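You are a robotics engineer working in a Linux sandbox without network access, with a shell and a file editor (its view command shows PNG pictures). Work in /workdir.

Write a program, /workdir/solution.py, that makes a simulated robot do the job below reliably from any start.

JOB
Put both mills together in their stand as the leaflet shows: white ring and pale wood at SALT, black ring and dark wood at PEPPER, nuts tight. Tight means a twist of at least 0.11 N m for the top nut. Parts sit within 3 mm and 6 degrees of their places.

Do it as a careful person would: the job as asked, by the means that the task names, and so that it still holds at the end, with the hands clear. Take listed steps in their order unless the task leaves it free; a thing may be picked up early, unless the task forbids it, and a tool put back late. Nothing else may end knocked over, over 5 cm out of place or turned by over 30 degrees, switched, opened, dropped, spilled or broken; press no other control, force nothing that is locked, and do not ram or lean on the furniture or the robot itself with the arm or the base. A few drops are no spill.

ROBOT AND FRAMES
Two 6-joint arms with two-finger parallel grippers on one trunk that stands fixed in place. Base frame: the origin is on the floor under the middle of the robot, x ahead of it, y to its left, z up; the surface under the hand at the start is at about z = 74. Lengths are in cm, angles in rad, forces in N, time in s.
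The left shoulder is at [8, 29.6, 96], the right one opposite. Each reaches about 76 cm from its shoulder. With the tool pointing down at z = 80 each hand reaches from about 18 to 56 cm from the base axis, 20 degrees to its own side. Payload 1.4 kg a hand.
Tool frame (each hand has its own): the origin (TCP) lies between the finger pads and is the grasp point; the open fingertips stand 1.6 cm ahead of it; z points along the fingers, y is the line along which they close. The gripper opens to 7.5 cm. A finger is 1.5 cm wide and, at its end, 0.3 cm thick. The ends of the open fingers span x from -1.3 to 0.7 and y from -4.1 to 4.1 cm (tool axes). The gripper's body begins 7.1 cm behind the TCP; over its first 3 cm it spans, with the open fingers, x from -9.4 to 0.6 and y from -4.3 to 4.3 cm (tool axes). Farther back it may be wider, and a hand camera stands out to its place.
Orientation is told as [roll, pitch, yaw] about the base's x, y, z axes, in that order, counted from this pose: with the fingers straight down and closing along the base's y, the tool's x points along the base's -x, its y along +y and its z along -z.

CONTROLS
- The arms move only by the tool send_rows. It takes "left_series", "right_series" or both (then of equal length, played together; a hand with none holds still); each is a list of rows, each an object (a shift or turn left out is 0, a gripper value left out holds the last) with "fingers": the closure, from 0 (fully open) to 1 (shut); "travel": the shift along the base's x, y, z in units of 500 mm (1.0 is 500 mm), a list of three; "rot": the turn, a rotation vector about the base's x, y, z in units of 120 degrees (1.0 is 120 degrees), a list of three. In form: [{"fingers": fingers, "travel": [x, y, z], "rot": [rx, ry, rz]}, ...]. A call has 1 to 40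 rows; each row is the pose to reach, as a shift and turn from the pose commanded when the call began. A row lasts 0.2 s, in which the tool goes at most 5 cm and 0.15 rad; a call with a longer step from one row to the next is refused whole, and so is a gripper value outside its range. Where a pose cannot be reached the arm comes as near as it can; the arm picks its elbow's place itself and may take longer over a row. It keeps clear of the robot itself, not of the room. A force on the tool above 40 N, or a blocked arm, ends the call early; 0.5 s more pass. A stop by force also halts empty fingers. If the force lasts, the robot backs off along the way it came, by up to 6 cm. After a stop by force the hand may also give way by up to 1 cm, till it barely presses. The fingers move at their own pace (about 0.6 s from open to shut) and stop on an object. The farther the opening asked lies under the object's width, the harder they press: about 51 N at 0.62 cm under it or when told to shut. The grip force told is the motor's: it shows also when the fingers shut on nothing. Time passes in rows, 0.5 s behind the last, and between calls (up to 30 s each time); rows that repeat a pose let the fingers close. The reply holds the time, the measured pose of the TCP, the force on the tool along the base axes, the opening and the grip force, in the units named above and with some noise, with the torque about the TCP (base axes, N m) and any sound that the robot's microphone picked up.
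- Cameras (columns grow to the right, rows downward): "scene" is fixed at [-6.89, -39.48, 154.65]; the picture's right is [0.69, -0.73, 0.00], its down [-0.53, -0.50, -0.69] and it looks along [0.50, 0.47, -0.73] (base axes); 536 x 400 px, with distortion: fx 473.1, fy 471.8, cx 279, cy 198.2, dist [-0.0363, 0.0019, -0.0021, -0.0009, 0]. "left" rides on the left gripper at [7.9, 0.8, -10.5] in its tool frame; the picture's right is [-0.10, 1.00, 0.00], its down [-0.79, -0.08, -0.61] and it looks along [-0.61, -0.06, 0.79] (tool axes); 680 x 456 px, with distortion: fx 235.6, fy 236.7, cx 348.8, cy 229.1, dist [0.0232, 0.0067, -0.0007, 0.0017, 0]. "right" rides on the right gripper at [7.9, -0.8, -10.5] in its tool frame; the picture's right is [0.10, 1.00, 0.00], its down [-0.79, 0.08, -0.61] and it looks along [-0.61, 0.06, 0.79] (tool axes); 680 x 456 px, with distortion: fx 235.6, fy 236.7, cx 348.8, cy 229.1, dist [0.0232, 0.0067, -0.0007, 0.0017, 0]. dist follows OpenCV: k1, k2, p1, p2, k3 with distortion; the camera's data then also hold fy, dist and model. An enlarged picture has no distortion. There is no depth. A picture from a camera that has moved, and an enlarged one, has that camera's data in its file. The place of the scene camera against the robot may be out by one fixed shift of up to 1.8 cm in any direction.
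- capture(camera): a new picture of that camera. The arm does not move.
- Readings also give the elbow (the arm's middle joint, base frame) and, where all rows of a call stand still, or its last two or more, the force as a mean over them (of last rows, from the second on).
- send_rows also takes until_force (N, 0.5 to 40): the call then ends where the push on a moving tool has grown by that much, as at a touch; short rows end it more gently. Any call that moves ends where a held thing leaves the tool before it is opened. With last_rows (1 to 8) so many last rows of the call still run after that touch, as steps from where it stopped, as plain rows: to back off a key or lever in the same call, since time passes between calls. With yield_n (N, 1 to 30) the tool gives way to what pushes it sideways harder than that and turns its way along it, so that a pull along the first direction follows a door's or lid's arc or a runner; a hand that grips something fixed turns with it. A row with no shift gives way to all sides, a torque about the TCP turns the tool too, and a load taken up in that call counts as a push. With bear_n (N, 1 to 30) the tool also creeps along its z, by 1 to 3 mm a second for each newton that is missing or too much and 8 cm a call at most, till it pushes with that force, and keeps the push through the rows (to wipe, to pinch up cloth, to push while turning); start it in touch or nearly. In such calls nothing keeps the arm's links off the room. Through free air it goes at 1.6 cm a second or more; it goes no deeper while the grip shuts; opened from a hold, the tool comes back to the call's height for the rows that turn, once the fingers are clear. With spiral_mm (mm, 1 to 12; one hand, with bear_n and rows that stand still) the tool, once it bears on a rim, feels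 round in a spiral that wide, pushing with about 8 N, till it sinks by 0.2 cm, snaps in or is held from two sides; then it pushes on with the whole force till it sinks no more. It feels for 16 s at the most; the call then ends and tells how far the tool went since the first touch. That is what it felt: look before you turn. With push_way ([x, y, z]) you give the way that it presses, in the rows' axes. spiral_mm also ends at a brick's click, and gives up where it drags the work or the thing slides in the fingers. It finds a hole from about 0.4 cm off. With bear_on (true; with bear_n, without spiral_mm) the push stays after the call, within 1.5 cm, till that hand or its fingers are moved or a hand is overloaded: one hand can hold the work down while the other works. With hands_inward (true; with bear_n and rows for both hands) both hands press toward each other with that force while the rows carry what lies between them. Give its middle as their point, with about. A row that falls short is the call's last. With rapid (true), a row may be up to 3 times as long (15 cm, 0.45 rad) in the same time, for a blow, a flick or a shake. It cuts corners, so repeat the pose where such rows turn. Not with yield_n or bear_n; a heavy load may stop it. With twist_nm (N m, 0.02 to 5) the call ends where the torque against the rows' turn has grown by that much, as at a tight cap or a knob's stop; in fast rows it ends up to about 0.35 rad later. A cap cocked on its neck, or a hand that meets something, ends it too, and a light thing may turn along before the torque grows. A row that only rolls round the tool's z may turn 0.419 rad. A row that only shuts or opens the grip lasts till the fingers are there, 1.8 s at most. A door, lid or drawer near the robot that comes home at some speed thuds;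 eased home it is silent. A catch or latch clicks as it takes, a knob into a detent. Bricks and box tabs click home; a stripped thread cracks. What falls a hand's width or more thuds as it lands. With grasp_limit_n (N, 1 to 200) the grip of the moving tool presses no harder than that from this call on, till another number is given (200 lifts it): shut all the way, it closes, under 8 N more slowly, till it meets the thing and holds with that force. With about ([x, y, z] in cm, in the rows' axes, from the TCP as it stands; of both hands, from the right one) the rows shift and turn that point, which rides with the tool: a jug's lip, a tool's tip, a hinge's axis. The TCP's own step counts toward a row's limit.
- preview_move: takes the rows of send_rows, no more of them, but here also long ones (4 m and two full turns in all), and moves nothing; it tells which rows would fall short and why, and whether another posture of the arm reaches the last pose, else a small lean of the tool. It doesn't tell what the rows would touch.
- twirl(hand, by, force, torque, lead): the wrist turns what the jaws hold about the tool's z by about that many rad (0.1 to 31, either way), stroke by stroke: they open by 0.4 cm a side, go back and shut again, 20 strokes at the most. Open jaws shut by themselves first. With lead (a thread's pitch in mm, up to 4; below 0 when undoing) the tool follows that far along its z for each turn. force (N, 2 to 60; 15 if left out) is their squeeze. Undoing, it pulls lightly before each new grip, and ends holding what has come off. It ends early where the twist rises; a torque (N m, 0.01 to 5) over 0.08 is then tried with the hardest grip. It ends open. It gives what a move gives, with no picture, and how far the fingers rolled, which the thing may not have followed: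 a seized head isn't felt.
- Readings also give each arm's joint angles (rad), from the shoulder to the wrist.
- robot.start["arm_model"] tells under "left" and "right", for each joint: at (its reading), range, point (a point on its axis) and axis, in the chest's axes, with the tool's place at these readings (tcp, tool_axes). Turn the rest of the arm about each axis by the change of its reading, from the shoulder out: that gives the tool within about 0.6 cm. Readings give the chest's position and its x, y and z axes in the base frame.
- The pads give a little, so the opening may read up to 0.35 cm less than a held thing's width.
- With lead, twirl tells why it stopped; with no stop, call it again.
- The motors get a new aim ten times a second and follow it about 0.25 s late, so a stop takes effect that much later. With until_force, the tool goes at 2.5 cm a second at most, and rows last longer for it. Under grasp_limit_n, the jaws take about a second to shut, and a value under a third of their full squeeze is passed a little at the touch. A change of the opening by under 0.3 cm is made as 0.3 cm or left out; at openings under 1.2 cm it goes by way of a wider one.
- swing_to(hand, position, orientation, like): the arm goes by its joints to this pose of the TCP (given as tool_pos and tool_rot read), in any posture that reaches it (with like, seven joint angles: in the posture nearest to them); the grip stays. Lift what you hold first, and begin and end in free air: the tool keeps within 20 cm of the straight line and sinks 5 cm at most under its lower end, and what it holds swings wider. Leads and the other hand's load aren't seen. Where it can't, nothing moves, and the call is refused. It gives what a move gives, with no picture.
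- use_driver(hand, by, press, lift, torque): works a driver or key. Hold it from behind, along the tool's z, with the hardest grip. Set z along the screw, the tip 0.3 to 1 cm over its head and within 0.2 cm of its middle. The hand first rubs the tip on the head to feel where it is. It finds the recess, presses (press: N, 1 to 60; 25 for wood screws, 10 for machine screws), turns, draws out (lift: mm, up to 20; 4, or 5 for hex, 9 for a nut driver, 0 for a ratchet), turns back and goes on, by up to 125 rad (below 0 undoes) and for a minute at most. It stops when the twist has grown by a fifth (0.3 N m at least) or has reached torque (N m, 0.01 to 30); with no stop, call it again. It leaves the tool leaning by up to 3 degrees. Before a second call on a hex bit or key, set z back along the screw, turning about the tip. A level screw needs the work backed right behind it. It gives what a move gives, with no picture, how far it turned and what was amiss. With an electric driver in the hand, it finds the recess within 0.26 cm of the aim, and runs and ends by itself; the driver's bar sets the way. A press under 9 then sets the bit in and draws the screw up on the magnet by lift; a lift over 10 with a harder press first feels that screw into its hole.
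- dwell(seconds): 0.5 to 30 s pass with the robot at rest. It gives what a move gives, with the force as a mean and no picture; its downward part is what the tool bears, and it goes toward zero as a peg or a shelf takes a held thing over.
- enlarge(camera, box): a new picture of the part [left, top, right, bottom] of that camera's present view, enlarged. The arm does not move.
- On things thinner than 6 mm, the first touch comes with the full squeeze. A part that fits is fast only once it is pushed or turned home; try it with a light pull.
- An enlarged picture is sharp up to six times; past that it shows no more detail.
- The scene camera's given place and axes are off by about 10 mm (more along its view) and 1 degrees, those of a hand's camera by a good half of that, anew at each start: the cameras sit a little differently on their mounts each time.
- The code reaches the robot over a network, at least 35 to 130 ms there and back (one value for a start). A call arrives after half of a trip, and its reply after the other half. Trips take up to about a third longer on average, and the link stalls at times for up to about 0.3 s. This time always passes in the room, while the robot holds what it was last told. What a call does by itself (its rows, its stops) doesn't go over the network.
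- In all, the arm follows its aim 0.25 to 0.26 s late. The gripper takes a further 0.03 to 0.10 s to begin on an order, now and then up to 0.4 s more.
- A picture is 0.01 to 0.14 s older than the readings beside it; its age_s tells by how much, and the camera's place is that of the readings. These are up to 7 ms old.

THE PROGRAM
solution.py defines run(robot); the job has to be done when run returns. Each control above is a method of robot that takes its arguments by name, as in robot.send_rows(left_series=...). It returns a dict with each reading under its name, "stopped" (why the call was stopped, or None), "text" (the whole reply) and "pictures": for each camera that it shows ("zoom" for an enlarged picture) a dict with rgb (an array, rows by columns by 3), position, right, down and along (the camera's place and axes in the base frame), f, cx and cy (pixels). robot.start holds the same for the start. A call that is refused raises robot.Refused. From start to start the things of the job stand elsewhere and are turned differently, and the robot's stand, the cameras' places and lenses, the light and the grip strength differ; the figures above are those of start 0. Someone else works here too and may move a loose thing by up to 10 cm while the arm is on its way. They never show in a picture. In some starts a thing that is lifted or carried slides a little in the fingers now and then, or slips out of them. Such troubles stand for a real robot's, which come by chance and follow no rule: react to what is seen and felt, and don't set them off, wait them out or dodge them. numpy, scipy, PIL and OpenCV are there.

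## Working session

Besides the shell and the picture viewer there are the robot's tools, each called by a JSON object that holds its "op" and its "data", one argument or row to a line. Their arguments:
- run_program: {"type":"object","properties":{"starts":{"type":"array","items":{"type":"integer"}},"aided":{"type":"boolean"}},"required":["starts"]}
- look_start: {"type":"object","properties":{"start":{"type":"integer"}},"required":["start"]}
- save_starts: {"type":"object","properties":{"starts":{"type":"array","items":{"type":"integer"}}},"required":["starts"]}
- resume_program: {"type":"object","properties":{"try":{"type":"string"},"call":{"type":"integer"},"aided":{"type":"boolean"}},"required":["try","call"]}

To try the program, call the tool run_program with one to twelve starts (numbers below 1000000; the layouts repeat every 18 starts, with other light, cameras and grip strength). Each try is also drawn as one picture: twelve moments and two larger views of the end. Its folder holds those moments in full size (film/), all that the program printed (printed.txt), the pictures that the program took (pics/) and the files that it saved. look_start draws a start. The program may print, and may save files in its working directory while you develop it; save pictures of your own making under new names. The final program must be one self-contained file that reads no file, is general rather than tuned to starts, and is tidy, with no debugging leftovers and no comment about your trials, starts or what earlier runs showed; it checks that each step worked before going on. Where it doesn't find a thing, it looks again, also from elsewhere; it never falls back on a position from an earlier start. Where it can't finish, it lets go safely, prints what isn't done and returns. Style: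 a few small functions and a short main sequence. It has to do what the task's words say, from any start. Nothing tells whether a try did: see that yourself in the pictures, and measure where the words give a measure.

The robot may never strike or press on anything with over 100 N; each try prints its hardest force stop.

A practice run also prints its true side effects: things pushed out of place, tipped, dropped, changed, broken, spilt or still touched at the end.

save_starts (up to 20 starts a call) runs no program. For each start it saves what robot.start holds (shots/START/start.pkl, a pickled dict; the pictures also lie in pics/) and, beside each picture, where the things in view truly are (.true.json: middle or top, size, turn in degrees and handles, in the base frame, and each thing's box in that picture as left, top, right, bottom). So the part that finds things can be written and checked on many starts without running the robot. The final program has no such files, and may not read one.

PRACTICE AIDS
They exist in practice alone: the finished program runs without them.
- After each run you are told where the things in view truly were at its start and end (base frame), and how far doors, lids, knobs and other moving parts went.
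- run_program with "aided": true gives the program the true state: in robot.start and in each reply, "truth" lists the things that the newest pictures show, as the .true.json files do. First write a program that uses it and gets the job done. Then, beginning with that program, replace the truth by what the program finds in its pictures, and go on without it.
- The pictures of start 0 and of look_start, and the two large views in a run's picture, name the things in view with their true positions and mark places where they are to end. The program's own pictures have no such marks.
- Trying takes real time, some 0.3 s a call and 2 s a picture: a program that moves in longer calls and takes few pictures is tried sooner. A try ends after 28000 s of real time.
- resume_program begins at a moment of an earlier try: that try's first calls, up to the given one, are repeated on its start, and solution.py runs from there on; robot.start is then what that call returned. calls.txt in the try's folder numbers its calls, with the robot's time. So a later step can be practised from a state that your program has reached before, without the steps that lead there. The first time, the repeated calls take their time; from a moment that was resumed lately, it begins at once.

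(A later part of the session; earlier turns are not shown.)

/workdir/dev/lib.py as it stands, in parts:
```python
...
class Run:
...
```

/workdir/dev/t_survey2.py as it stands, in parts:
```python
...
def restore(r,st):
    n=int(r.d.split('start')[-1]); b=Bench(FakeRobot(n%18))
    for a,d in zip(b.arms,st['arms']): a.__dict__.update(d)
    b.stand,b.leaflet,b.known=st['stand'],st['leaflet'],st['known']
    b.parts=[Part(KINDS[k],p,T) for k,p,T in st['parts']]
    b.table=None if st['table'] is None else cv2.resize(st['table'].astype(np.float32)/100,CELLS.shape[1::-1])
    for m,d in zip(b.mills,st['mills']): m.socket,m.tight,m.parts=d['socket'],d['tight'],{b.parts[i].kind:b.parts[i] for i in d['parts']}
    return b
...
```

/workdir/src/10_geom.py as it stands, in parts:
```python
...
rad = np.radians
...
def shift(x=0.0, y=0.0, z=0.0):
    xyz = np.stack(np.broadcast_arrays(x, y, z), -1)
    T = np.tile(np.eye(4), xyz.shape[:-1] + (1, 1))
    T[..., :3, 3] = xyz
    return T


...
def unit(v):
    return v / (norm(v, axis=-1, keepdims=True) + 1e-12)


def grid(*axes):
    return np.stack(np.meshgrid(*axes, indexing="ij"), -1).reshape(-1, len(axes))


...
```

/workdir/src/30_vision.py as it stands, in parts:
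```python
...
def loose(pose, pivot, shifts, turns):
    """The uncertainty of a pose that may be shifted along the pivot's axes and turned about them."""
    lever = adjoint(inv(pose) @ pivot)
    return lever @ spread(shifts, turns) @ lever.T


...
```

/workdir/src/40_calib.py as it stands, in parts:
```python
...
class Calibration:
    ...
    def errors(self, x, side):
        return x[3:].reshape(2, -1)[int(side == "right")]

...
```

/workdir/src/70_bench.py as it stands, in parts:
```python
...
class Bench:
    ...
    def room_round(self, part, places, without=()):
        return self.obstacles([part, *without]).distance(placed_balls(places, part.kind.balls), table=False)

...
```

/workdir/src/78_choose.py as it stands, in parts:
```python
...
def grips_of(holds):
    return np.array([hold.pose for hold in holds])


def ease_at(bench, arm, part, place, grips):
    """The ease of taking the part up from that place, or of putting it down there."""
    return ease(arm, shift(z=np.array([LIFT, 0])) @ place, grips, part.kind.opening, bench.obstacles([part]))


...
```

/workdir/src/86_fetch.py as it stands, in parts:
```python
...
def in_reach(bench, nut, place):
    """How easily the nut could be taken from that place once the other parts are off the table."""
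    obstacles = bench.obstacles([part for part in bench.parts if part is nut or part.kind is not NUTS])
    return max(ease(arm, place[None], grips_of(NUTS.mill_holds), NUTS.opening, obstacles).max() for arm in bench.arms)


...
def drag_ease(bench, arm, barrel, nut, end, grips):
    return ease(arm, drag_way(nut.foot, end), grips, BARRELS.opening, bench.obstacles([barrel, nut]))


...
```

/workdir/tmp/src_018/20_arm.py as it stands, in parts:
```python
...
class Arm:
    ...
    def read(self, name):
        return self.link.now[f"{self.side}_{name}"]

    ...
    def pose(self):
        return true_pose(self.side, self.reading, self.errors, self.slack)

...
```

{"op": "run_program", "data": {
  "starts": [6,11,12,16,17,22,1,14,13,9,4,2],
  "aided": true
}}

```text
start 6: the program ran to its end; ended at 1311 s after 801 calls; force stops 0; side effects: none; picture: runs/020_start6/film.png
truly, at the start (base frame, cm): mill stand middle [53.1, 3.9, 75.0], turned 9.0 degrees; mill spindle middle [66.6, -9.6, 81.6], turned -64.0 degrees; grinding ring middle [28.9, 1.6, 74.8], turned -1.0 degrees; mill barrel middle [50.5, 43.2, 78.9], turned -43.0 degrees; mill head middle [63.8, -34.7, 76.2], turned 70.0 degrees; mill spindle middle [33.2, 11.4, 81.6], turned -158.0 degrees; grinding ring middle [48.7, 20.3, 74.8], turned 85.0 degrees; mill barrel middle [63.9, -22.5, 78.9], turned 42.0 degrees; mill head middle [40.1, 20.6, 76.2], turned 123.0 degrees; top nut middle [58.6, 34.2, 74.9], turned 163.0 degrees; top nut middle [52.8, -13.1, 74.9], turned 80.0 degrees
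truly, at the end (base frame, cm): mill stand middle [53.1, 3.9, 75.0], turned 9.0 degrees; mill spindle middle [58.7, 5.5, 82.8], turned -81.0 degrees; grinding ring middle [47.3, 3.6, 77.1], turned -38.0 degrees; mill barrel middle [47.4, 3.5, 80.9], turned -96.0 degrees; mill head middle [47.4, 3.5, 87.2], turned 112.0 degrees; mill spindle middle [47.3, 3.6, 82.8], turned -173.0 degrees; grinding ring middle [58.7, 5.4, 77.1], turned 55.0 degrees; mill barrel middle [58.8, 5.4, 80.9], turned 73.0 degrees; mill head middle [58.8, 5.5, 87.2], turned 102.0 degrees; top nut middle [47.3, 3.6, 90.3], turned 78.0 degrees; top nut middle [58.7, 5.5, 90.3], turned 74.0 degrees
The salt mill is together and tight.
The pepper mill is together and tight.

start 11: the program ran to its end; ended at 1417 s after 866 calls; force stops 0; side effects: none; picture: runs/020_start11/film.png
truly, at the start (base frame, cm): mill stand middle [56.4, 13.1, 75.0], turned -101.0 degrees; mill spindle middle [68.3, 9.2, 81.6], turned 96.0 degrees; grinding ring middle [47.7, -13.9, 74.8], turned -54.0 degrees; mill barrel middle [39.1, 13.3, 78.9], turned -99.0 degrees; mill head middle [55.6, -11.9, 76.2], turned 144.0 degrees; mill spindle middle [67.8, -7.5, 81.6], turned -45.0 degrees; grinding ring middle [57.6, 29.7, 74.8], turned -57.0 degrees; mill barrel middle [43.1, -25.1, 78.9], turned 25.0 degrees; mill head middle [35.9, 41.4, 76.2], turned 93.0 degrees; top nut middle [79.7, 32.4, 74.9], turned 170.0 degrees; top nut middle [56.5, -21.8, 74.9], turned -117.0 degrees
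truly, at the end (base frame, cm): mill stand middle [56.4, 13.1, 75.0], turned -101.0 degrees; mill spindle middle [58.1, 18.7, 82.8], turned 80.0 degrees; grinding ring middle [58.1, 18.7, 77.1], turned -31.0 degrees; mill barrel middle [58.0, 18.7, 80.9], turned -92.0 degrees; mill head middle [58.0, 18.8, 87.2], turned 171.0 degrees; grinding ring middle [55.9, 7.3, 77.1], turned -36.0 degrees; mill barrel middle [56.0, 7.3, 80.9], turned 50.0 degrees; mill head middle [55.9, 7.3, 87.2], turned 27.0 degrees; top nut middle [58.1, 18.7, 90.3], turned 137.0 degrees; top nut middle [55.9, 7.3, 90.3], turned -97.0 degrees
Looking again: the nut does not sit right.
The salt mill is together and tight.
The pepper mill is together and tight.

start 12: the program ran to its end; ended at 1206 s after 727 calls; force stops 0; side effects: none; picture: runs/020_start12/film.png
truly, at the start (base frame, cm): mill stand middle [45.0, -3.5, 75.0], turned -1.0 degrees; mill spindle middle [38.8, 18.8, 81.6], turned -36.0 degrees; grinding ring middle [45.4, -22.0, 74.8], turned -95.0 degrees; mill barrel middle [66.3, 10.5, 78.9], turned 12.0 degrees; mill head middle [68.9, -14.4, 76.2], turned 103.0 degrees; mill spindle middle [47.1, -32.0, 81.6], turned -116.0 degrees; grinding ring middle [32.6, 9.1, 74.8], turned -52.0 degrees; mill barrel middle [60.0, -17.1, 78.9], turned -139.0 degrees; mill head middle [58.9, 41.8, 76.2], turned -67.0 degrees; top nut middle [51.1, 22.2, 74.9], turned -27.0 degrees; top nut middle [57.3, -40.1, 74.9], turned 168.0 degrees
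truly, at the end (base frame, cm): mill stand middle [45.0, -3.5, 75.0], turned -1.0 degrees; mill spindle middle [39.1, -2.8, 82.8], turned 0.0 degrees; grinding ring middle [39.2, -2.8, 77.1], turned -59.0 degrees; mill barrel middle [39.3, -2.8, 80.9], turned -19.0 degrees; mill head middle [39.2, -2.8, 87.2], turned 125.0 degrees; mill spindle middle [50.7, -3.0, 82.8], turned -90.0 degrees; grinding ring middle [50.8, -3.0, 77.1], turned -44.0 degrees; mill barrel middle [50.8, -3.0, 80.9], turned -94.0 degrees; mill head middle [50.7, -3.0, 87.2], turned -113.0 degrees; top nut middle [50.7, -3.0, 90.3], turned -55.0 degrees; top nut middle [39.1, -2.8, 90.3], turned -161.0 degrees
The salt mill is together and tight.
The pepper mill is together and tight.

start 16: the program ran to its end; ended at 1423 s after 878 calls; force stops 0; side effects: none; picture: runs/020_start16/film.png
truly, at the start (base frame, cm): mill stand middle [53.4, -3.3, 75.0], turned -7.0 degrees; mill spindle middle [49.2, 15.8, 81.6], turned 160.0 degrees; grinding ring middle [29.7, -12.4, 74.8], turned -163.0 degrees; mill barrel middle [61.8, 12.6, 78.9], turned 164.0 degrees; mill head middle [52.0, -27.9, 76.2], turned 114.0 degrees; mill spindle middle [44.7, -44.9, 81.6], turned 49.0 degrees; grinding ring middle [36.6, 16.3, 74.8], turned 63.0 degrees; mill barrel middle [54.8, -19.4, 78.9], turned 75.0 degrees; mill head middle [37.2, 42.2, 76.2], turned -156.0 degrees; top nut middle [57.2, 28.0, 74.9], turned -4.0 degrees; top nut middle [44.9, -30.7, 74.9], turned -50.0 degrees
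truly, at the end (base frame, cm): mill stand middle [53.4, -3.3, 75.0], turned -7.0 degrees; mill spindle middle [47.7, -2.0, 82.8], turned 174.0 degrees; grinding ring middle [47.7, -2.0, 77.1], turned -139.0 degrees; mill barrel middle [47.7, -1.9, 80.9], turned 148.0 degrees; mill head middle [47.7, -2.0, 87.2], turned 135.0 degrees; mill spindle middle [59.2, -3.5, 82.8], turned 82.0 degrees; grinding ring middle [59.3, -3.5, 77.1], turned 38.0 degrees; mill barrel middle [59.3, -3.5, 80.9], turned 104.0 degrees; mill head middle [59.2, -3.5, 87.2], turned 105.0 degrees; top nut middle [59.2, -3.5, 90.3], turned -44.0 degrees; top nut middle [47.7, -2.0, 90.3], turned -19.0 degrees
Looking again: the barrel is not where it was.
The salt mill is together and tight.
The pepper mill is together and tight.

start 17: the program ran to its end; ended at 1190 s after 728 calls; force stops 0; side effects: none; picture: runs/020_start17/film.png
truly, at the start (base frame, cm): mill stand middle [49.7, -7.2, 75.0], turned 5.0 degrees; mill spindle middle [50.6, 28.6, 81.6], turned 110.0 degrees; grinding ring middle [32.9, -20.0, 74.8], turned -117.0 degrees; mill barrel middle [47.7, 38.8, 78.9], turned -30.0 degrees; mill head middle [46.2, -20.6, 76.2], turned 7.0 degrees; mill spindle middle [58.1, 5.6, 81.6], turned 13.0 degrees; grinding ring middle [46.4, 7.4, 74.8], turned -151.0 degrees; mill barrel middle [60.3, -28.2, 78.9], turned -72.0 degrees; mill head middle [66.8, 3.5, 76.2], turned 14.0 degrees; top nut middle [39.7, 11.6, 74.9], turned -73.0 degrees; top nut middle [54.0, -19.1, 74.9], turned 83.0 degrees
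truly, at the end (base frame, cm): mill stand middle [49.7, -7.2, 75.0], turned 5.0 degrees; mill spindle middle [55.4, -6.1, 82.8], turned 97.0 degrees; mill barrel middle [43.8, -7.0, 80.9], turned -86.0 degrees; mill head middle [43.8, -7.0, 87.2], turned 27.0 degrees; mill spindle middle [43.8, -7.0, 82.8], turned 5.0 degrees; grinding ring middle [55.5, -6.1, 77.1], turned 169.0 degrees; mill barrel middle [55.5, -6.2, 80.9], turned -51.0 degrees; mill head middle [55.5, -6.1, 87.2], turned -18.0 degrees; top nut middle [55.4, -6.1, 90.3], turned -99.0 degrees; top nut middle [43.8, -7.0, 90.3], turned 78.0 degrees
The salt mill is together and tight.
The pepper mill is together and tight.

start 22: the program ran to its end; ended at 1434 s after 840 calls; force stops 0; side effects: none; picture: runs/020_start22/film.png
truly, at the start (base frame, cm): mill stand middle [56.9, 5.7, 75.0], turned -90.0 degrees; mill spindle middle [42.8, 35.9, 81.6], turned 163.0 degrees; grinding ring middle [43.7, -11.1, 74.8], turned 70.0 degrees; mill barrel middle [67.1, 34.1, 78.9], turned -117.0 degrees; mill head middle [75.8, -31.8, 76.2], turned 75.0 degrees; mill spindle middle [44.9, -26.4, 81.6], turned 103.0 degrees; grinding ring middle [49.2, 32.6, 74.8], turned -155.0 degrees; mill barrel middle [41.4, 13.9, 78.9], turned -104.0 degrees; mill head middle [49.9, 51.1, 76.2], turned -148.0 degrees; top nut middle [59.3, 20.3, 74.9], turned 115.0 degrees; top nut middle [52.6, -25.6, 74.9], turned -62.0 degrees
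truly, at the end (base frame, cm): mill stand middle [56.9, 5.7, 75.0], turned -90.0 degrees; mill spindle middle [57.4, 11.6, 82.8], turned -179.0 degrees; grinding ring middle [57.4, 11.6, 77.1], turned 86.0 degrees; mill barrel middle [57.5, 11.6, 80.9], turned -154.0 degrees; mill head middle [57.4, 11.6, 87.2], turned 127.0 degrees; grinding ring middle [57.5, -0.2, 77.1], turned -178.0 degrees; mill barrel middle [57.4, -0.2, 80.9], turned -127.0 degrees; mill head middle [57.5, -0.2, 87.2], turned 168.0 degrees; top nut middle [57.4, 11.6, 90.3], turned 166.0 degrees; top nut middle [57.5, -0.1, 90.3], turned -71.0 degrees
The salt mill is together and tight.
The pepper mill is together and tight.

start 1: the program ran to its end; ended at 1217 s after 740 calls; force stops 0; side effects: none; picture: runs/020_start1/film.png
truly, at the start (base frame, cm): mill stand middle [50.3, 6.1, 75.0], turned 1.0 degrees; mill spindle middle [71.5, 25.0, 81.6], turned -87.0 degrees; grinding ring middle [50.2, -9.9, 74.8], turned 173.0 degrees; mill barrel middle [65.1, 45.5, 78.9], turned -19.0 degrees; mill head middle [45.2, -25.8, 76.2], turned 160.0 degrees; mill spindle middle [68.4, 13.3, 81.6], turned -162.0 degrees; grinding ring middle [57.9, 17.2, 74.8], turned 160.0 degrees; mill barrel middle [71.1, -26.7, 78.9], turned 95.0 degrees; mill head middle [48.2, 28.5, 76.2], turned 53.0 degrees; top nut middle [54.7, 36.4, 74.9], turned 122.0 degrees; top nut middle [60.9, -8.1, 74.9], turned 140.0 degrees
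truly, at the end (base frame, cm): mill stand middle [50.3, 6.1, 75.0], turned 1.0 degrees; grinding ring middle [44.5, 6.7, 77.1], turned -171.0 degrees; mill barrel middle [44.6, 6.6, 80.9], turned -66.0 degrees; mill head middle [44.5, 6.6, 87.2], turned -157.0 degrees; mill spindle middle [44.5, 6.6, 82.8], turned -178.0 degrees; grinding ring middle [56.1, 6.7, 77.1], turned 120.0 degrees; mill barrel middle [56.1, 6.7, 80.9], turned 165.0 degrees; mill head middle [56.1, 6.8, 87.2], turned 26.0 degrees; top nut middle [44.5, 6.6, 90.3], turned 60.0 degrees; top nut middle [56.1, 6.8, 90.3], turned -179.0 degrees
The salt mill is together and tight.
The pepper mill is together and tight.

start 14: the program ran to its end; ended at 822 s after 485 calls; force stops 0; side effects: none; picture: runs/020_start14/film.png
truly, at the start (base frame, cm): mill stand middle [59.7, 3.6, 75.0], turned -93.0 degrees; mill spindle middle [50.2, 35.7, 81.6], turned 146.0 degrees; grinding ring middle [46.3, -8.1, 74.8], turned 45.0 degrees; mill barrel middle [57.9, 30.7, 78.9], turned 108.0 degrees; mill head middle [36.8, -24.1, 76.2], turned 133.0 degrees; mill spindle middle [37.5, 10.3, 81.6], turned -143.0 degrees; grinding ring middle [43.9, 21.9, 74.8], turned 102.0 degrees; mill barrel middle [53.9, -21.9, 78.9], turned -18.0 degrees; mill head middle [34.1, 18.8, 76.2], turned -27.0 degrees; top nut middle [45.6, 30.0, 74.9], turned -172.0 degrees; top nut middle [73.7, -7.2, 74.9], turned -147.0 degrees
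truly, at the end (base frame, cm): mill stand middle [59.7, 3.6, 75.0], turned -93.0 degrees; mill spindle middle [60.0, -2.3, 82.8], turned 87.0 degrees; grinding ring middle [60.7, 9.3, 77.1], turned 76.0 degrees; mill barrel middle [57.9, 30.7, 78.9], turned 108.0 degrees; mill head middle [36.8, -24.1, 76.2], turned 133.0 degrees; mill spindle middle [60.6, 9.3, 82.8], turned -94.0 degrees; grinding ring middle [60.0, -2.3, 77.1], turned 128.0 degrees; mill barrel middle [53.9, -21.9, 78.9], turned -18.0 degrees; mill head middle [34.1, 18.8, 76.2], turned -27.0 degrees; top nut middle [45.6, 30.0, 74.9], turned -172.0 degrees; top nut middle [73.7, -7.2, 74.9], turned -147.0 degrees
Looking again: the nut is out of reach.
Looking again: the nut is out of reach.
Looking again: the nut is out of reach.
Looking again: the nut is out of reach.
The salt mill lacks: barrel, head, nut, tightening.
The pepper mill lacks: barrel, head, nut, tightening.

start 13: the program ran to its end; ended at 1297 s after 765 calls; force stops 0; side effects: none; picture: runs/020_start13/film.png
truly, at the start (base frame, cm): mill stand middle [46.1, -23.1, 75.0], turned 125.0 degrees; mill spindle middle [40.3, -33.6, 81.6], turned 88.0 degrees; grinding ring middle [28.5, -17.1, 74.8], turned -19.0 degrees; mill barrel middle [66.7, -18.1, 78.9], turned 173.0 degrees; mill head middle [41.6, -49.4, 76.2], turned -112.0 degrees; mill spindle middle [22.7, -45.0, 81.6], turned 54.0 degrees; grinding ring middle [47.4, 1.8, 74.8], turned 100.0 degrees; mill barrel middle [13.6, -56.7, 76.5], turned -174.0 degrees; mill head middle [56.6, -8.6, 76.2], turned -67.0 degrees; top nut middle [78.1, -18.1, 74.9], turned -116.0 degrees; top nut middle [46.8, -62.8, 74.9], turned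 -135.0 degrees; mills leaflet middle [73.7, -50.4, 87.3], turned -128.0 degrees
truly, at the end (base frame, cm): mill stand middle [46.1, -23.1, 75.0], turned 125.0 degrees; mill spindle middle [48.9, -28.2, 82.8], turned 126.0 degrees; grinding ring middle [48.9, -28.1, 77.1], turned -82.0 degrees; mill barrel middle [48.8, -28.1, 80.9], turned 90.0 degrees; mill head middle [48.9, -28.1, 87.2], turned -82.0 degrees; mill spindle middle [42.3, -18.6, 82.8], turned -143.0 degrees; grinding ring middle [42.3, -18.7, 77.1], turned 88.0 degrees; mill barrel middle [42.3, -18.6, 80.9], turned 127.0 degrees; mill head middle [42.4, -18.6, 87.2], turned -53.0 degrees; top nut middle [42.3, -18.6, 90.3], turned -121.0 degrees; top nut middle [48.9, -28.2, 90.3], turned -119.0 degrees
The salt mill is together and tight.
The pepper mill is together and tight.

start 9: the program ran to its end; ended at 1322 s after 796 calls; force stops 0; side effects: none; picture: runs/020_start9/film.png
truly, at the start (base frame, cm): mill stand middle [50.5, 11.2, 75.0], turned -89.0 degrees; mill spindle middle [35.8, 26.9, 81.6], turned -131.0 degrees; grinding ring middle [42.3, -8.4, 74.8], turned 77.0 degrees; mill barrel middle [64.2, 11.3, 78.9], turned -146.0 degrees; mill head middle [67.9, -7.3, 76.2], turned 72.0 degrees; mill spindle middle [52.9, -11.7, 81.6], turned 160.0 degrees; grinding ring middle [55.7, 33.4, 74.8], turned 25.0 degrees; mill barrel middle [36.4, 18.9, 78.9], turned 140.0 degrees; mill head middle [43.7, 49.5, 76.2], turned 77.0 degrees; top nut middle [44.6, 25.9, 74.9], turned -134.0 degrees; top nut middle [70.3, 2.6, 74.9], turned -80.0 degrees
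truly, at the end (base frame, cm): mill stand middle [50.5, 11.2, 75.0], turned -89.0 degrees; mill spindle middle [51.0, 17.0, 82.8], turned -179.0 degrees; grinding ring middle [51.0, 17.0, 77.1], turned 88.0 degrees; mill barrel middle [51.1, 17.0, 80.9], turned 178.0 degrees; mill head middle [51.0, 17.1, 87.2], turned 61.0 degrees; mill spindle middle [51.1, 5.5, 82.8], turned -177.0 degrees; grinding ring middle [51.1, 5.4, 77.1], turned -3.0 degrees; mill barrel middle [51.2, 5.4, 80.9], turned 144.0 degrees; mill head middle [51.2, 5.5, 87.2], turned 14.0 degrees; top nut middle [51.0, 17.0, 90.3], turned -85.0 degrees; top nut middle [51.1, 5.5, 90.3], turned -61.0 degrees
The salt mill is together and tight.
The pepper mill is together and tight.

start 4: the program ran to its end; ended at 1487 s after 898 calls; force stops 0; side effects: none; picture: runs/020_start4/film.png
truly, at the start (base frame, cm): mill stand middle [56.9, 5.7, 75.0], turned -90.0 degrees; mill spindle middle [42.8, 35.9, 81.6], turned 163.0 degrees; grinding ring middle [43.7, -11.1, 74.8], turned 70.0 degrees; mill barrel middle [67.1, 34.1, 78.9], turned -117.0 degrees; mill head middle [75.8, -31.8, 76.2], turned 75.0 degrees; mill spindle middle [44.9, -26.4, 81.6], turned 103.0 degrees; grinding ring middle [49.2, 32.6, 74.8], turned -155.0 degrees; mill barrel middle [41.4, 13.9, 78.9], turned -104.0 degrees; mill head middle [49.9, 51.1, 76.2], turned -148.0 degrees; top nut middle [59.3, 20.3, 74.9], turned 115.0 degrees; top nut middle [52.6, -25.6, 74.9], turned -62.0 degrees
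truly, at the end (base frame, cm): mill stand middle [56.9, 5.7, 75.0], turned -90.0 degrees; mill spindle middle [57.4, 11.5, 82.8], turned 178.0 degrees; grinding ring middle [57.5, 11.6, 77.1], turned 83.0 degrees; mill barrel middle [57.6, 11.6, 80.9], turned -155.0 degrees; mill head middle [57.5, 11.5, 87.2], turned 123.0 degrees; mill spindle middle [57.5, -0.1, 82.8], turned 89.0 degrees; grinding ring middle [57.4, -0.1, 77.1], turned 179.0 degrees; mill barrel middle [57.5, -0.1, 80.9], turned -136.0 degrees; mill head middle [57.5, 0.0, 87.2], turned 144.0 degrees; top nut middle [57.4, 11.5, 90.3], turned 175.0 degrees; top nut middle [57.5, -0.1, 90.3], turned -37.0 degrees
Looking again: the barrel is not where it was.
The salt mill is together and tight.
The pepper mill is together and tight.

start 2: the program ran to its end; ended at 1185 s after 722 calls; force stops 0; side effects: none; picture: runs/020_start2/film.png
truly, at the start (base frame, cm): mill stand middle [39.6, 5.8, 75.0], turned -13.0 degrees; mill spindle middle [68.6, 30.4, 81.6], turned 48.0 degrees; grinding ring middle [38.7, -8.3, 74.8], turned 75.0 degrees; mill barrel middle [40.6, 51.1, 78.9], turned -111.0 degrees; mill head middle [36.0, -19.6, 76.2], turned -55.0 degrees; mill spindle middle [58.8, -20.0, 81.6], turned -55.0 degrees; grinding ring middle [31.6, 18.9, 74.8], turned -82.0 degrees; mill barrel middle [61.7, 9.3, 78.9], turned 132.0 degrees; mill head middle [58.5, 29.7, 76.2], turned 3.0 degrees; top nut middle [71.4, 37.5, 74.9], turned 27.0 degrees; top nut middle [55.7, -29.8, 74.9], turned -151.0 degrees
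truly, at the end (base frame, cm): mill stand middle [39.6, 5.8, 75.0], turned -13.0 degrees; mill spindle middle [45.4, 5.2, 82.8], turned -14.0 degrees; grinding ring middle [34.1, 7.8, 77.1], turned 81.0 degrees; mill barrel middle [34.2, 7.7, 80.9], turned 170.0 degrees; mill head middle [34.2, 7.7, 87.2], turned -35.0 degrees; mill spindle middle [34.1, 7.7, 82.8], turned 78.0 degrees; grinding ring middle [45.3, 5.2, 77.1], turned -97.0 degrees; mill barrel middle [45.3, 5.2, 80.9], turned 90.0 degrees; mill head middle [45.3, 5.2, 87.2], turned -46.0 degrees; top nut middle [45.4, 5.2, 90.3], turned -57.0 degrees; top nut middle [34.1, 7.7, 90.3], turned -114.0 degrees
The salt mill is together and tight.
The pepper mill is together and tight.
```

```bash
cd /workdir && python3 dev/report.py 020
```

```text
== 020_start1 yaw err -0.6 votes 3.38 | [ 740 p190 1216.5] END real 2359 | picks 10 replans 0 gates 8 strokes 40 settlefail 0 | salt mill is together and tight. pepper mill is together and tight.
== 020_start2 yaw err 0.2 votes -3.35 | [ 722 p188 1185.0] END real 2122 | picks 10 replans 0 gates 9 strokes 36 settlefail 1 | salt mill is together and tight. pepper mill is together and tight.
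     [ 109 p 58  186.2] TEXT left hand out of reach, approached as far as the arm can: row 25 (row 25: the arm would meet the other arm; short by 0.5 cm and 0.0 rad)
     [ 555 p160  855.8]     b [159] NUT round 2 q0.85 d [ 0.2  -0.05  0.11] turn 14 all [0.73, 0.67, 0.85]
== 020_start4 yaw err 0.0 votes -3.06 | [ 898 p238 1486.8] END real 2786 | picks 12 replans 0 gates 9 strokes 46 settlefail 2 | salt mill is together and tight. pepper mill is together and tight.
     [ 288 p107  403.4]     b [106] BARREL round 2 q0.35 d [ 2.74  3.73 -2.3 ] turn 91 all [0.19, 0.19, 0.35]
     [ 288 p107  403.4] TROUBLE the barrel is not where it was @ ['add_part', 'pick_up', 'locate']
== 020_start6 yaw err -0.2 votes 3.14 | [ 801 p194 1311.1] END real 2576 | picks 10 replans 0 gates 9 strokes 43 settlefail 0 | salt mill is together and tight. pepper mill is together and tight.
== 020_start9 yaw err 0.0 votes -3.14 | [ 796 p202 1322.2] END real 2369 | picks 12 replans 0 gates 9 strokes 37 settlefail 0 | salt mill is together and tight. pepper mill is together and tight.
     [ 230 p 90  315.1] FETCH [70.32  3.49 73.98]
== 020_start11 yaw err 0.5 votes -2.86 | [ 866 p227 1416.7] END real 2540 | picks 11 replans 0 gates 9 strokes 39 settlefail 1 | salt mill is together and tight. pepper mill is together and tight.
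     [ 242 p 91  323.9] FETCH [78.51 32.62 73.96]
     [ 469 p147  663.5] TROUBLE the nut does not sit right @ ['add_part', 'put_in']
== 020_start12 yaw err -0.5 votes 3.41 | [ 727 p186 1206.4] END real 2237 | picks 10 replans 0 gates 8 strokes 37 settlefail 1 | salt mill is together and tight. pepper mill is together and tight.
== 020_start13 yaw err -0.4 votes 3.12 | [ 765 p199 1297.0] END real 2311 | picks 12 replans 0 gates 8 strokes 36 settlefail 0 | salt mill is together and tight. pepper mill is together and tight.
     [ 224 p 89  328.5] FETCH [ 78.24 -18.62  73.98]
== 020_start14 yaw err -0.1 votes -2.94 | [ 485 p216  822.4] END real 793 | picks 4 replans 0 gates 3 strokes 0 settlefail 2 | salt mill lacks: barrel, head, nut, tightening. pepper mill lacks: barrel, head, nut, tightening.
     [ 253 p 94  355.5] FETCH [72.61 -6.77 73.98]
     [ 259 p 96  377.9] TROUBLE the nut is out of reach @ ['fetch']
     [ 309 p124  460.6] FETCH [72.71 -6.69 73.96]
     [ 315 p126  486.8] TROUBLE the nut is out of reach @ ['fetch']
     [ 365 p154  569.6] FETCH [72.68 -6.76 73.93]
     [ 371 p156  596.6] TROUBLE the nut is out of reach @ ['fetch']
     [ 421 p184  678.6] FETCH [72.76 -6.74 73.95]
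     [ 427 p186  704.3] TROUBLE the nut is out of reach @ ['fetch']
     [ 477 p214  786.6] FETCH [72.68 -6.74 73.94]
     [ 483 p216  813.0] TROUBLE the nut is out of reach @ ['fetch']
== 020_start16 yaw err -1.1 votes -2.95 | [ 878 p231 1422.7] END real 2571 | picks 12 replans 0 gates 8 strokes 44 settlefail 0 | salt mill is together and tight. pepper mill is together and tight.
     [ 149 p 71  219.3]   put_in False
     [ 258 p 98  374.8]     b [97] BARREL round 2 q0.52 d [ 3.19 -1.11 -2.28] turn 92 all [0.14, 0.25, 0.52]
     [ 258 p 98  374.8] TROUBLE the barrel is not where it was @ ['add_part', 'pick_up', 'locate']
== 020_start17 yaw err -0.7 votes 3.29 | [ 728 p192 1190.3] END real 2264 | picks 10 replans 0 gates 9 strokes 38 settlefail 1 | salt mill is together and tight. pepper mill is together and tight.
== 020_start22 yaw err 0.2 votes -2.98 | [ 840 p208 1434.0] END real 2738 | picks 11 replans 0 gates 9 strokes 46 settlefail 2 | salt mill is together and tight. pepper mill is together and tight.
```

```bash
cd /workdir && cat dev/t_survey2.py | head -40; grep -n "SURVEY" runs/020_start14/log.txt | head -2; grep -n "FETCH" -A6 runs/017_start14/log.txt | head -30 | cut -c1-200; ls runs/020_start14/film runs/020_start11/film
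```

```text
"""replay of the first survey of full runs: python3 dev/t_survey2.py 017_start0 ..."""
exec(open('/workdir/dev/lib.py').read())
def restore(r,st):
    n=int(r.d.split('start')[-1]); b=Bench(FakeRobot(n%18))
    for a,d in zip(b.arms,st['arms']): a.__dict__.update(d)
    b.stand,b.leaflet,b.known=st['stand'],st['leaflet'],st['known']
    b.parts=[Part(KINDS[k],p,T) for k,p,T in st['parts']]
    b.table=None if st['table'] is None else cv2.resize(st['table'].astype(np.float32)/100,CELLS.shape[1::-1])
    for m,d in zip(b.mills,st['mills']): m.socket,m.tight,m.parts=d['socket'],d['tight'],{b.parts[i].kind:b.parts[i] for i in d['parts']}
    return b
def first_survey(r):
    ks=[k for k,e in enumerate(r.log) if e['kind']=='state']
    for a,z in zip(ks,ks[1:]):
        if r.log[a]['state']['stand'] is not None and r.log[z]['state']['known']:
            return restore(r,r.log[a]['state']),[r.view(e['index']) for e in r.log[a:z] if e['kind']=='view'],r.log[a]['state']['G']
if __name__=='__main__':
  for d in sys.argv[1:]:
    t0=time.time(); r=Run(d); s=int(d.split('start')[-1])%18; got=first_survey(r)
    if not got: print(d,'none'); continue
    b,V,G=got; G=np.r_[b.stand[:2,3]-true_stand(s)[:2,3],0]
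    b.table=bare_map(V,TABLE+.2); b.leaflet=leaflet_in(b.table)
    n=[0]; _id=identify
    def identify(*a): n[0]+=1; return _id(*a)
    for f in (False,True): gather(b,V,f)
    identify=_id; out=[]
    for p in b.parts:
        t=min([t for t in things(s) if p.kind.name in t['name']],key=lambda t:norm(p.middle-t['centre'])); e=p.middle-G-t['centre']
        out.append(f"{p.kind.name[0]}{'' if p.pale is None else 'P' if p.pale else 'D'} {norm(e[:2]):.1f}/{e[2]:.1f}")
    print(d,len(b.parts),'missing',[k.name for k in b.missing()],'tries',n[0],f'{time.time()-t0:.0f}s\n   ',' '.join(sorted(out)))
22:[  99 p 56  155.9] SURVEY [('riP', 45.7, -7.7), ('heD', 33.5, 19.1), ('baP', 57.1, 31.3), ('baD', 53.3, -21.4), ('sp', 36.8, 10.6), ('heP', 36.2, -23.7), ('riD', 43.2, 22.2), ('nu', 44.7, 30.3), ('sp', 49.3, 36.2), ('nu', 72.6, -6.8)] missing [] leaflet True
115:[ 309 p124  460.6] SURVEY [('sp', 59.9, 9.8), ('riP', 59.9, 9.8), ('sp', 59.3, -1.7), ('riD', 59.3, -1.7), ('heD', 33.4, 19.2), ('baP', 57.1, 31.2), ('baD', 53.3, -21.3), ('heP', 36.2, -23.7), ('nu', 44.7, 30.4), ('nu', 72.7, -6.7)] missing [] leaflet True
101:[ 226 p 88  325.2] FETCH [73.1  -6.4  74.05]
102-[ 228 p 88  335.4]    watch True right [ 47.47 -13.2   92.04]
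103-[ 229 p 89  335.4]     m [88] NUT q[0.81] d[-0.14 -0.36  0.01]
104-[ 229 p 89  335.4] PICK barrel right [ 53.89 -21.34  74.14] angle 58.0 score 5.0 to [ 68.01 -11.7   74.06]
105-[ 232 p 90  340.8]     m [89] BARREL q[0.91] d[-0.82 -0.07 -0.17]
106-[ 234 p 91  342.0]     m [90] BARREL q[0.91] d[ 0.   -0.16  0.06]
107-[ 236 p 92  343.3]     m [91] BARREL q[0.91] d[-0.02  0.03 -0.01]
runs/020_start11/film:
00_0s.png
01_40s.png
02_100s.png
03_151s.png
04_217s.png
05_338s.png
06_469s.png
07_722s.png
08_848s.png
09_1001s.png
10_1234s.png
11_1417s.png

runs/020_start14/film:
00_0s.png
01_31s.png
02_74s.png
03_104s.png
04_156s.png
05_195s.png
06_274s.png
07_341s.png
08_474s.png
09_590s.png
10_771s.png
11_822s.png
```

View /workdir/runs/020_start11/film.png

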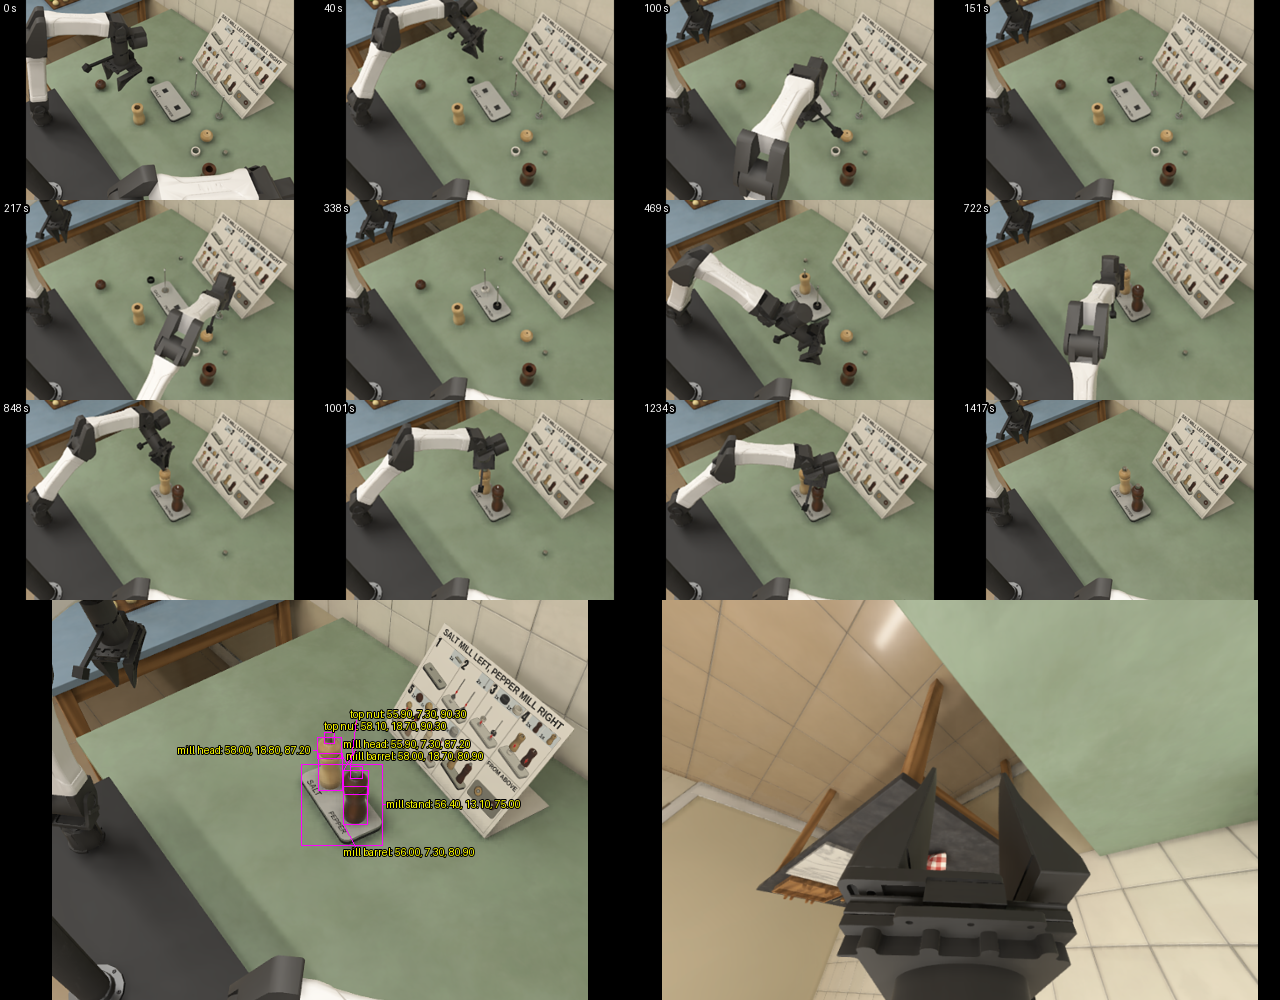

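```bash
cd /workdir && cat > dev/t_drag.py <<'EOF'
exec(open('/workdir/dev/t_survey2.py').read().split("if __name__")[0])
r=Run(sys.argv[1]); S=[e for e in r.log if e['kind']=='state']; st=[s for s in S if s['call']<=int(sys.argv[2])][-1]
b=restore(r,st['state'])
for a in b.arms: print(a.side,a.errors[:12].round(3))
print('leaflet',b.leaflet[:1],b.leaflet[-1])
nut=[n for n in b.loose(NUTS) if in_reach(b,n,n.pose)<0][0]; print(nut.foot)
grips=grips_of(BARRELS.holds)
takes=[(barrel,np.array([ease_at(b,arm,barrel,barrel.pose,grips) for arm in b.arms])) for barrel in b.loose(BARRELS)]
for barrel,h in takes: print(barrel.foot,(h>0).sum(2))
print([(round(float(np.degrees(np.arccos(-h.pose[2,2])))),h.cost) for h in BARRELS.holds])
for length,heading in grid([7,10,13],rad(np.arange(90,271,15))):
    end=nut.foot+length*np.array([np.cos(heading),np.sin(heading),0])
    ir=in_reach(b,nut,shift(*(end+unit(nut.foot-end)*2.5)))
    if ir<0: continue
    barrel=takes[0][0]
    print(length,np.degrees(heading).round(),'in_reach %.1f'%ir,'room %.1f'%b.room_round(barrel,shift(*np.linspace(nut.foot,end,8).T),[nut]).min(),[(drag_ease(b,arm,barrel,nut,end,grips)>0).sum(1).tolist() for arm in b.arms][1])
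EOF
python3 dev/t_drag.py 020_start14 253
```

```text
left [-1.15 -0.09  0.31 -0.   -0.02  0.    0.    0.01  0.01 -0.02  0.03 -0.01]
right [ 0.94  0.03 -0.23  0.   -0.02 -0.   -0.    0.01  0.    0.07  0.01 -0.06]
leaflet [[ 1.   0.   0.  96.5]] [ -0.91  -0.     0.42 -38.01]
[72.61 -6.77 73.98]
[57.11 31.28 73.99] [[20 20 20 20 19 17 20 20 20 20 15  0  0  0  0  5  5  4  3  2  0  0  0  0  0  0  0  0  0  0  0  0  0  0  0  0  0  0  0]
 [ 0  0  0  0  0  0  0  0  0  0  0  0  0  0  0  0  0  0  0  0  0  0  0  0  0  0  0  0  0  0  0  0  0  0  0  0  0  0  0]]
[ 53.28 -21.36  74.  ] [[ 0  0  0  0  0  0  0  0  2  8  9  0  0  0  0  0  0  0  0  0  0  0  0  0  0  0  0  0  0  0  0  0  0  0  0  0  0  0  0]
 [24 22 24 22 26 28 24 22 22 16 14  0  0  0  0  8  7  7  4  3  0  0  0  0  0  0  0  0  0  0  0  0  0  0  0  0  0  0  0]]
[(45, 0.0), (52, 0.1), (38, 0.2), (58, 0.30000000000000004), (30, 0.4), (20, 0.5), (45, 0.735), (52, 0.756), (60, 0.78), (68, 0.804), (76, 0.828), (90, 0.87), (110, 0.9299999999999999), (135, 1.005), (160, 1.08), (45, 0.735), (52, 0.756), (60, 0.78), (68, 0.804), (76, 0.828), (90, 0.87), (110, 0.9299999999999999), (52, 1.056), (60, 1.08), (68, 1.104), (76, 1.1280000000000001), (90, 1.17), (110, 1.23), (135, 1.3050000000000002), (160, 1.38), (45, 1.0350000000000001), (52, 1.056), (60, 1.08), (68, 1.104), (76, 1.1280000000000001), (90, 1.17), (110, 1.23), (135, 1.3050000000000002), (160, 1.38)]
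7.0 150.0 in_reach 2.8 room 0.0 [0, 0, 0, 0, 0, 0, 0, 0, 0, 0, 0, 0, 0, 0, 0, 0, 0, 0, 0, 0, 0, 0, 0, 0, 0, 0, 0, 0, 0, 0, 0, 0, 0, 0, 0, 0, 0, 0, 0]
7.0 165.0 in_reach 2.9 room -0.6 [0, 0, 0, 0, 0, 0, 0, 0, 0, 0, 0, 0, 0, 0, 0, 0, 0, 0, 0, 0, 0, 0, 0, 0, 0, 0, 0, 0, 0, 0, 0, 0, 0, 0, 0, 0, 0, 0, 0]
7.0 180.0 in_reach 3.2 room -0.7 [0, 0, 0, 2, 0, 0, 0, 0, 2, 2, 2, 0, 0, 0, 0, 0, 0, 0, 0, 0, 0, 0, 0, 0, 0, 0, 0, 0, 0, 0, 0, 0, 0, 0, 0, 0, 0, 0, 0]
7.0 195.0 in_reach 3.4 room -0.4 [0, 0, 0, 3, 0, 0, 0, 0, 3, 4, 2, 0, 0, 0, 0, 0, 0, 0, 0, 0, 0, 0, 0, 0, 0, 0, 0, 0, 0, 0, 0, 0, 0, 0, 0, 0, 0, 0, 0]
7.0 210.0 in_reach 3.7 room 0.4 [0, 0, 0, 2, 0, 0, 0, 0, 3, 3, 2, 0, 0, 0, 0, 0, 0, 0, 0, 0, 0, 0, 0, 0, 0, 0, 0, 0, 0, 0, 0, 0, 0, 0, 0, 0, 0, 0, 0]
7.0 225.0 in_reach 3.9 room 1.2 [0, 0, 0, 1, 0, 0, 0, 0, 2, 4, 3, 0, 0, 0, 0, 0, 0, 0, 0, 0, 0, 0, 0, 0, 0, 0, 0, 0, 0, 0, 0, 0, 0, 0, 0, 0, 0, 0, 0]
7.0 240.0 in_reach 4.4 room 1.2 [0, 0, 0, 0, 0, 0, 0, 0, 1, 3, 2, 0, 0, 0, 0, 0, 0, 0, 0, 0, 0, 0, 0, 0, 0, 0, 0, 0, 0, 0, 0, 0, 0, 0, 0, 0, 0, 0, 0]
7.0 255.0 in_reach 4.2 room 1.2 [0, 0, 0, 0, 0, 0, 0, 0, 1, 3, 3, 0, 0, 0, 0, 0, 0, 0, 0, 0, 0, 0, 0, 0, 0, 0, 0, 0, 0, 0, 0, 0, 0, 0, 0, 0, 0, 0, 0]
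10.0 195.0 in_reach 2.1 room -1.1 [0, 0, 0, 3, 0, 0, 0, 0, 4, 5, 3, 0, 0, 0, 0, 0, 0, 0, 0, 0, 0, 0, 0, 0, 0, 0, 0, 0, 0, 0, 0, 0, 0, 0, 0, 0, 0, 0, 0]
10.0 210.0 in_reach 3.3 room 0.3 [0, 0, 0, 1, 0, 0, 0, 0, 2, 3, 1, 0, 0, 0, 0, 0, 0, 0, 0, 0, 0, 0, 0, 0, 0, 0, 0, 0, 0, 0, 0, 0, 0, 0, 0, 0, 0, 0, 0]
10.0 225.0 in_reach 4.5 room 1.2 [0, 0, 0, 0, 0, 0, 0, 0, 1, 2, 1, 0, 0, 0, 0, 0, 0, 0, 0, 0, 0, 0, 0, 0, 0, 0, 0, 0, 0, 0, 0, 0, 0, 0, 0, 0, 0, 0, 0]
10.0 240.0 in_reach 4.7 room 1.2 [0, 0, 0, 0, 0, 0, 0, 0, 0, 3, 3, 0, 0, 0, 0, 0, 0, 0, 0, 0, 0, 0, 0, 0, 0, 0, 0, 0, 0, 0, 0, 0, 0, 0, 0, 0, 0, 0, 0]
10.0 255.0 in_reach 4.7 room 1.2 [0, 0, 0, 0, 0, 0, 0, 0, 1, 3, 4, 0, 0, 0, 0, 0, 0, 0, 0, 0, 0, 0, 0, 0, 0, 0, 0, 0, 0, 0, 0, 0, 0, 0, 0, 0, 0, 0, 0]
10.0 270.0 in_reach 4.1 room 1.2 [0, 0, 0, 2, 0, 0, 0, 0, 2, 4, 5, 0, 0, 0, 0, 0, 0, 0, 0, 0, 0, 0, 0, 0, 0, 0, 0, 0, 0, 0, 0, 0, 0, 0, 0, 0, 0, 0, 0]
13.0 195.0 in_reach 2.6 room -0.9 [0, 0, 0, 3, 0, 0, 0, 0, 4, 5, 3, 0, 0, 0, 0, 0, 0, 0, 0, 0, 0, 0, 0, 0, 0, 0, 0, 0, 0, 0, 0, 0, 0, 0, 0, 0, 0, 0, 0]
13.0 210.0 in_reach 4.5 room 0.3 [0, 0, 0, 2, 0, 0, 0, 0, 3, 3, 0, 0, 0, 0, 0, 0, 0, 0, 0, 0, 0, 0, 0, 0, 0, 0, 0, 0, 0, 0, 0, 0, 0, 0, 0, 0, 0, 0, 0]
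13.0 225.0 in_reach 4.7 room 1.2 [0, 0, 0, 0, 0, 0, 0, 0, 1, 2, 0, 0, 0, 0, 0, 0, 0, 0, 0, 0, 0, 0, 0, 0, 0, 0, 0, 0, 0, 0, 0, 0, 0, 0, 0, 0, 0, 0, 0]
13.0 240.0 in_reach 4.7 room 1.2 [0, 0, 0, 0, 0, 0, 0, 0, 0, 2, 3, 0, 0, 0, 0, 0, 0, 0, 0, 0, 0, 0, 0, 0, 0, 0, 0, 0, 0, 0, 0, 0, 0, 0, 0, 0, 0, 0, 0]
13.0 255.0 in_reach 4.7 room 1.2 [0, 0, 0, 1, 0, 0, 0, 0, 2, 4, 5, 0, 0, 0, 0, 0, 0, 0, 0, 0, 0, 0, 0, 0, 0, 0, 0, 0, 0, 0, 0, 0, 0, 0, 0, 0, 0, 0, 0]
13.0 270.0 in_reach 4.3 room 1.2 [0, 0, 0, 2, 0, 0, 0, 0, 3, 5, 6, 0, 0, 0, 0, 0, 0, 0, 0, 0, 0, 0, 0, 0, 0, 0, 0, 0, 0, 0, 0, 0, 0, 0, 0, 0, 0, 0, 0]
```

```bash
cd /workdir && cat dev/moves.py; python3 dev/moves.py 2>&1 | tail -40 | cut -c1-200
```

```text
"""which things jumped while nobody held them (aided logs)"""
import pickle,sys,numpy as np
for d in sys.argv[1:]:
    L=pickle.load(open(f'/workdir/runs/{d}/log.pkl','rb')); import json
    s=int(d.split('start')[-1])%18; T0=json.load(open(f'/workdir/shots/{s}/pics/000_scene.true.json'))['things']
    seen=[(t['name'],np.array(t['centre'])) for t in T0]; last=None
    for e in L:
        if e['kind']=='call' and 'clock' in e['now']: last=e
        if e['kind']=='view':
            for t in e['truth'] or []:
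                c=np.array(t['centre']); same=[p for n,p in seen if n==t['name']]
                if same and min(np.linalg.norm(c-p) for p in same)>1.5 and t['foot_top_z'][0]<74.3:
                    p=min(same,key=lambda p:np.linalg.norm(c-p)); print(d,'pic',e['index'],'t',last and last['now']['clock'],t['name'],p,'->',c,'tilt',t['tilt'],'d %.1f'%np.linalg.norm(c-p)); seen.append((t['name'],c))
```

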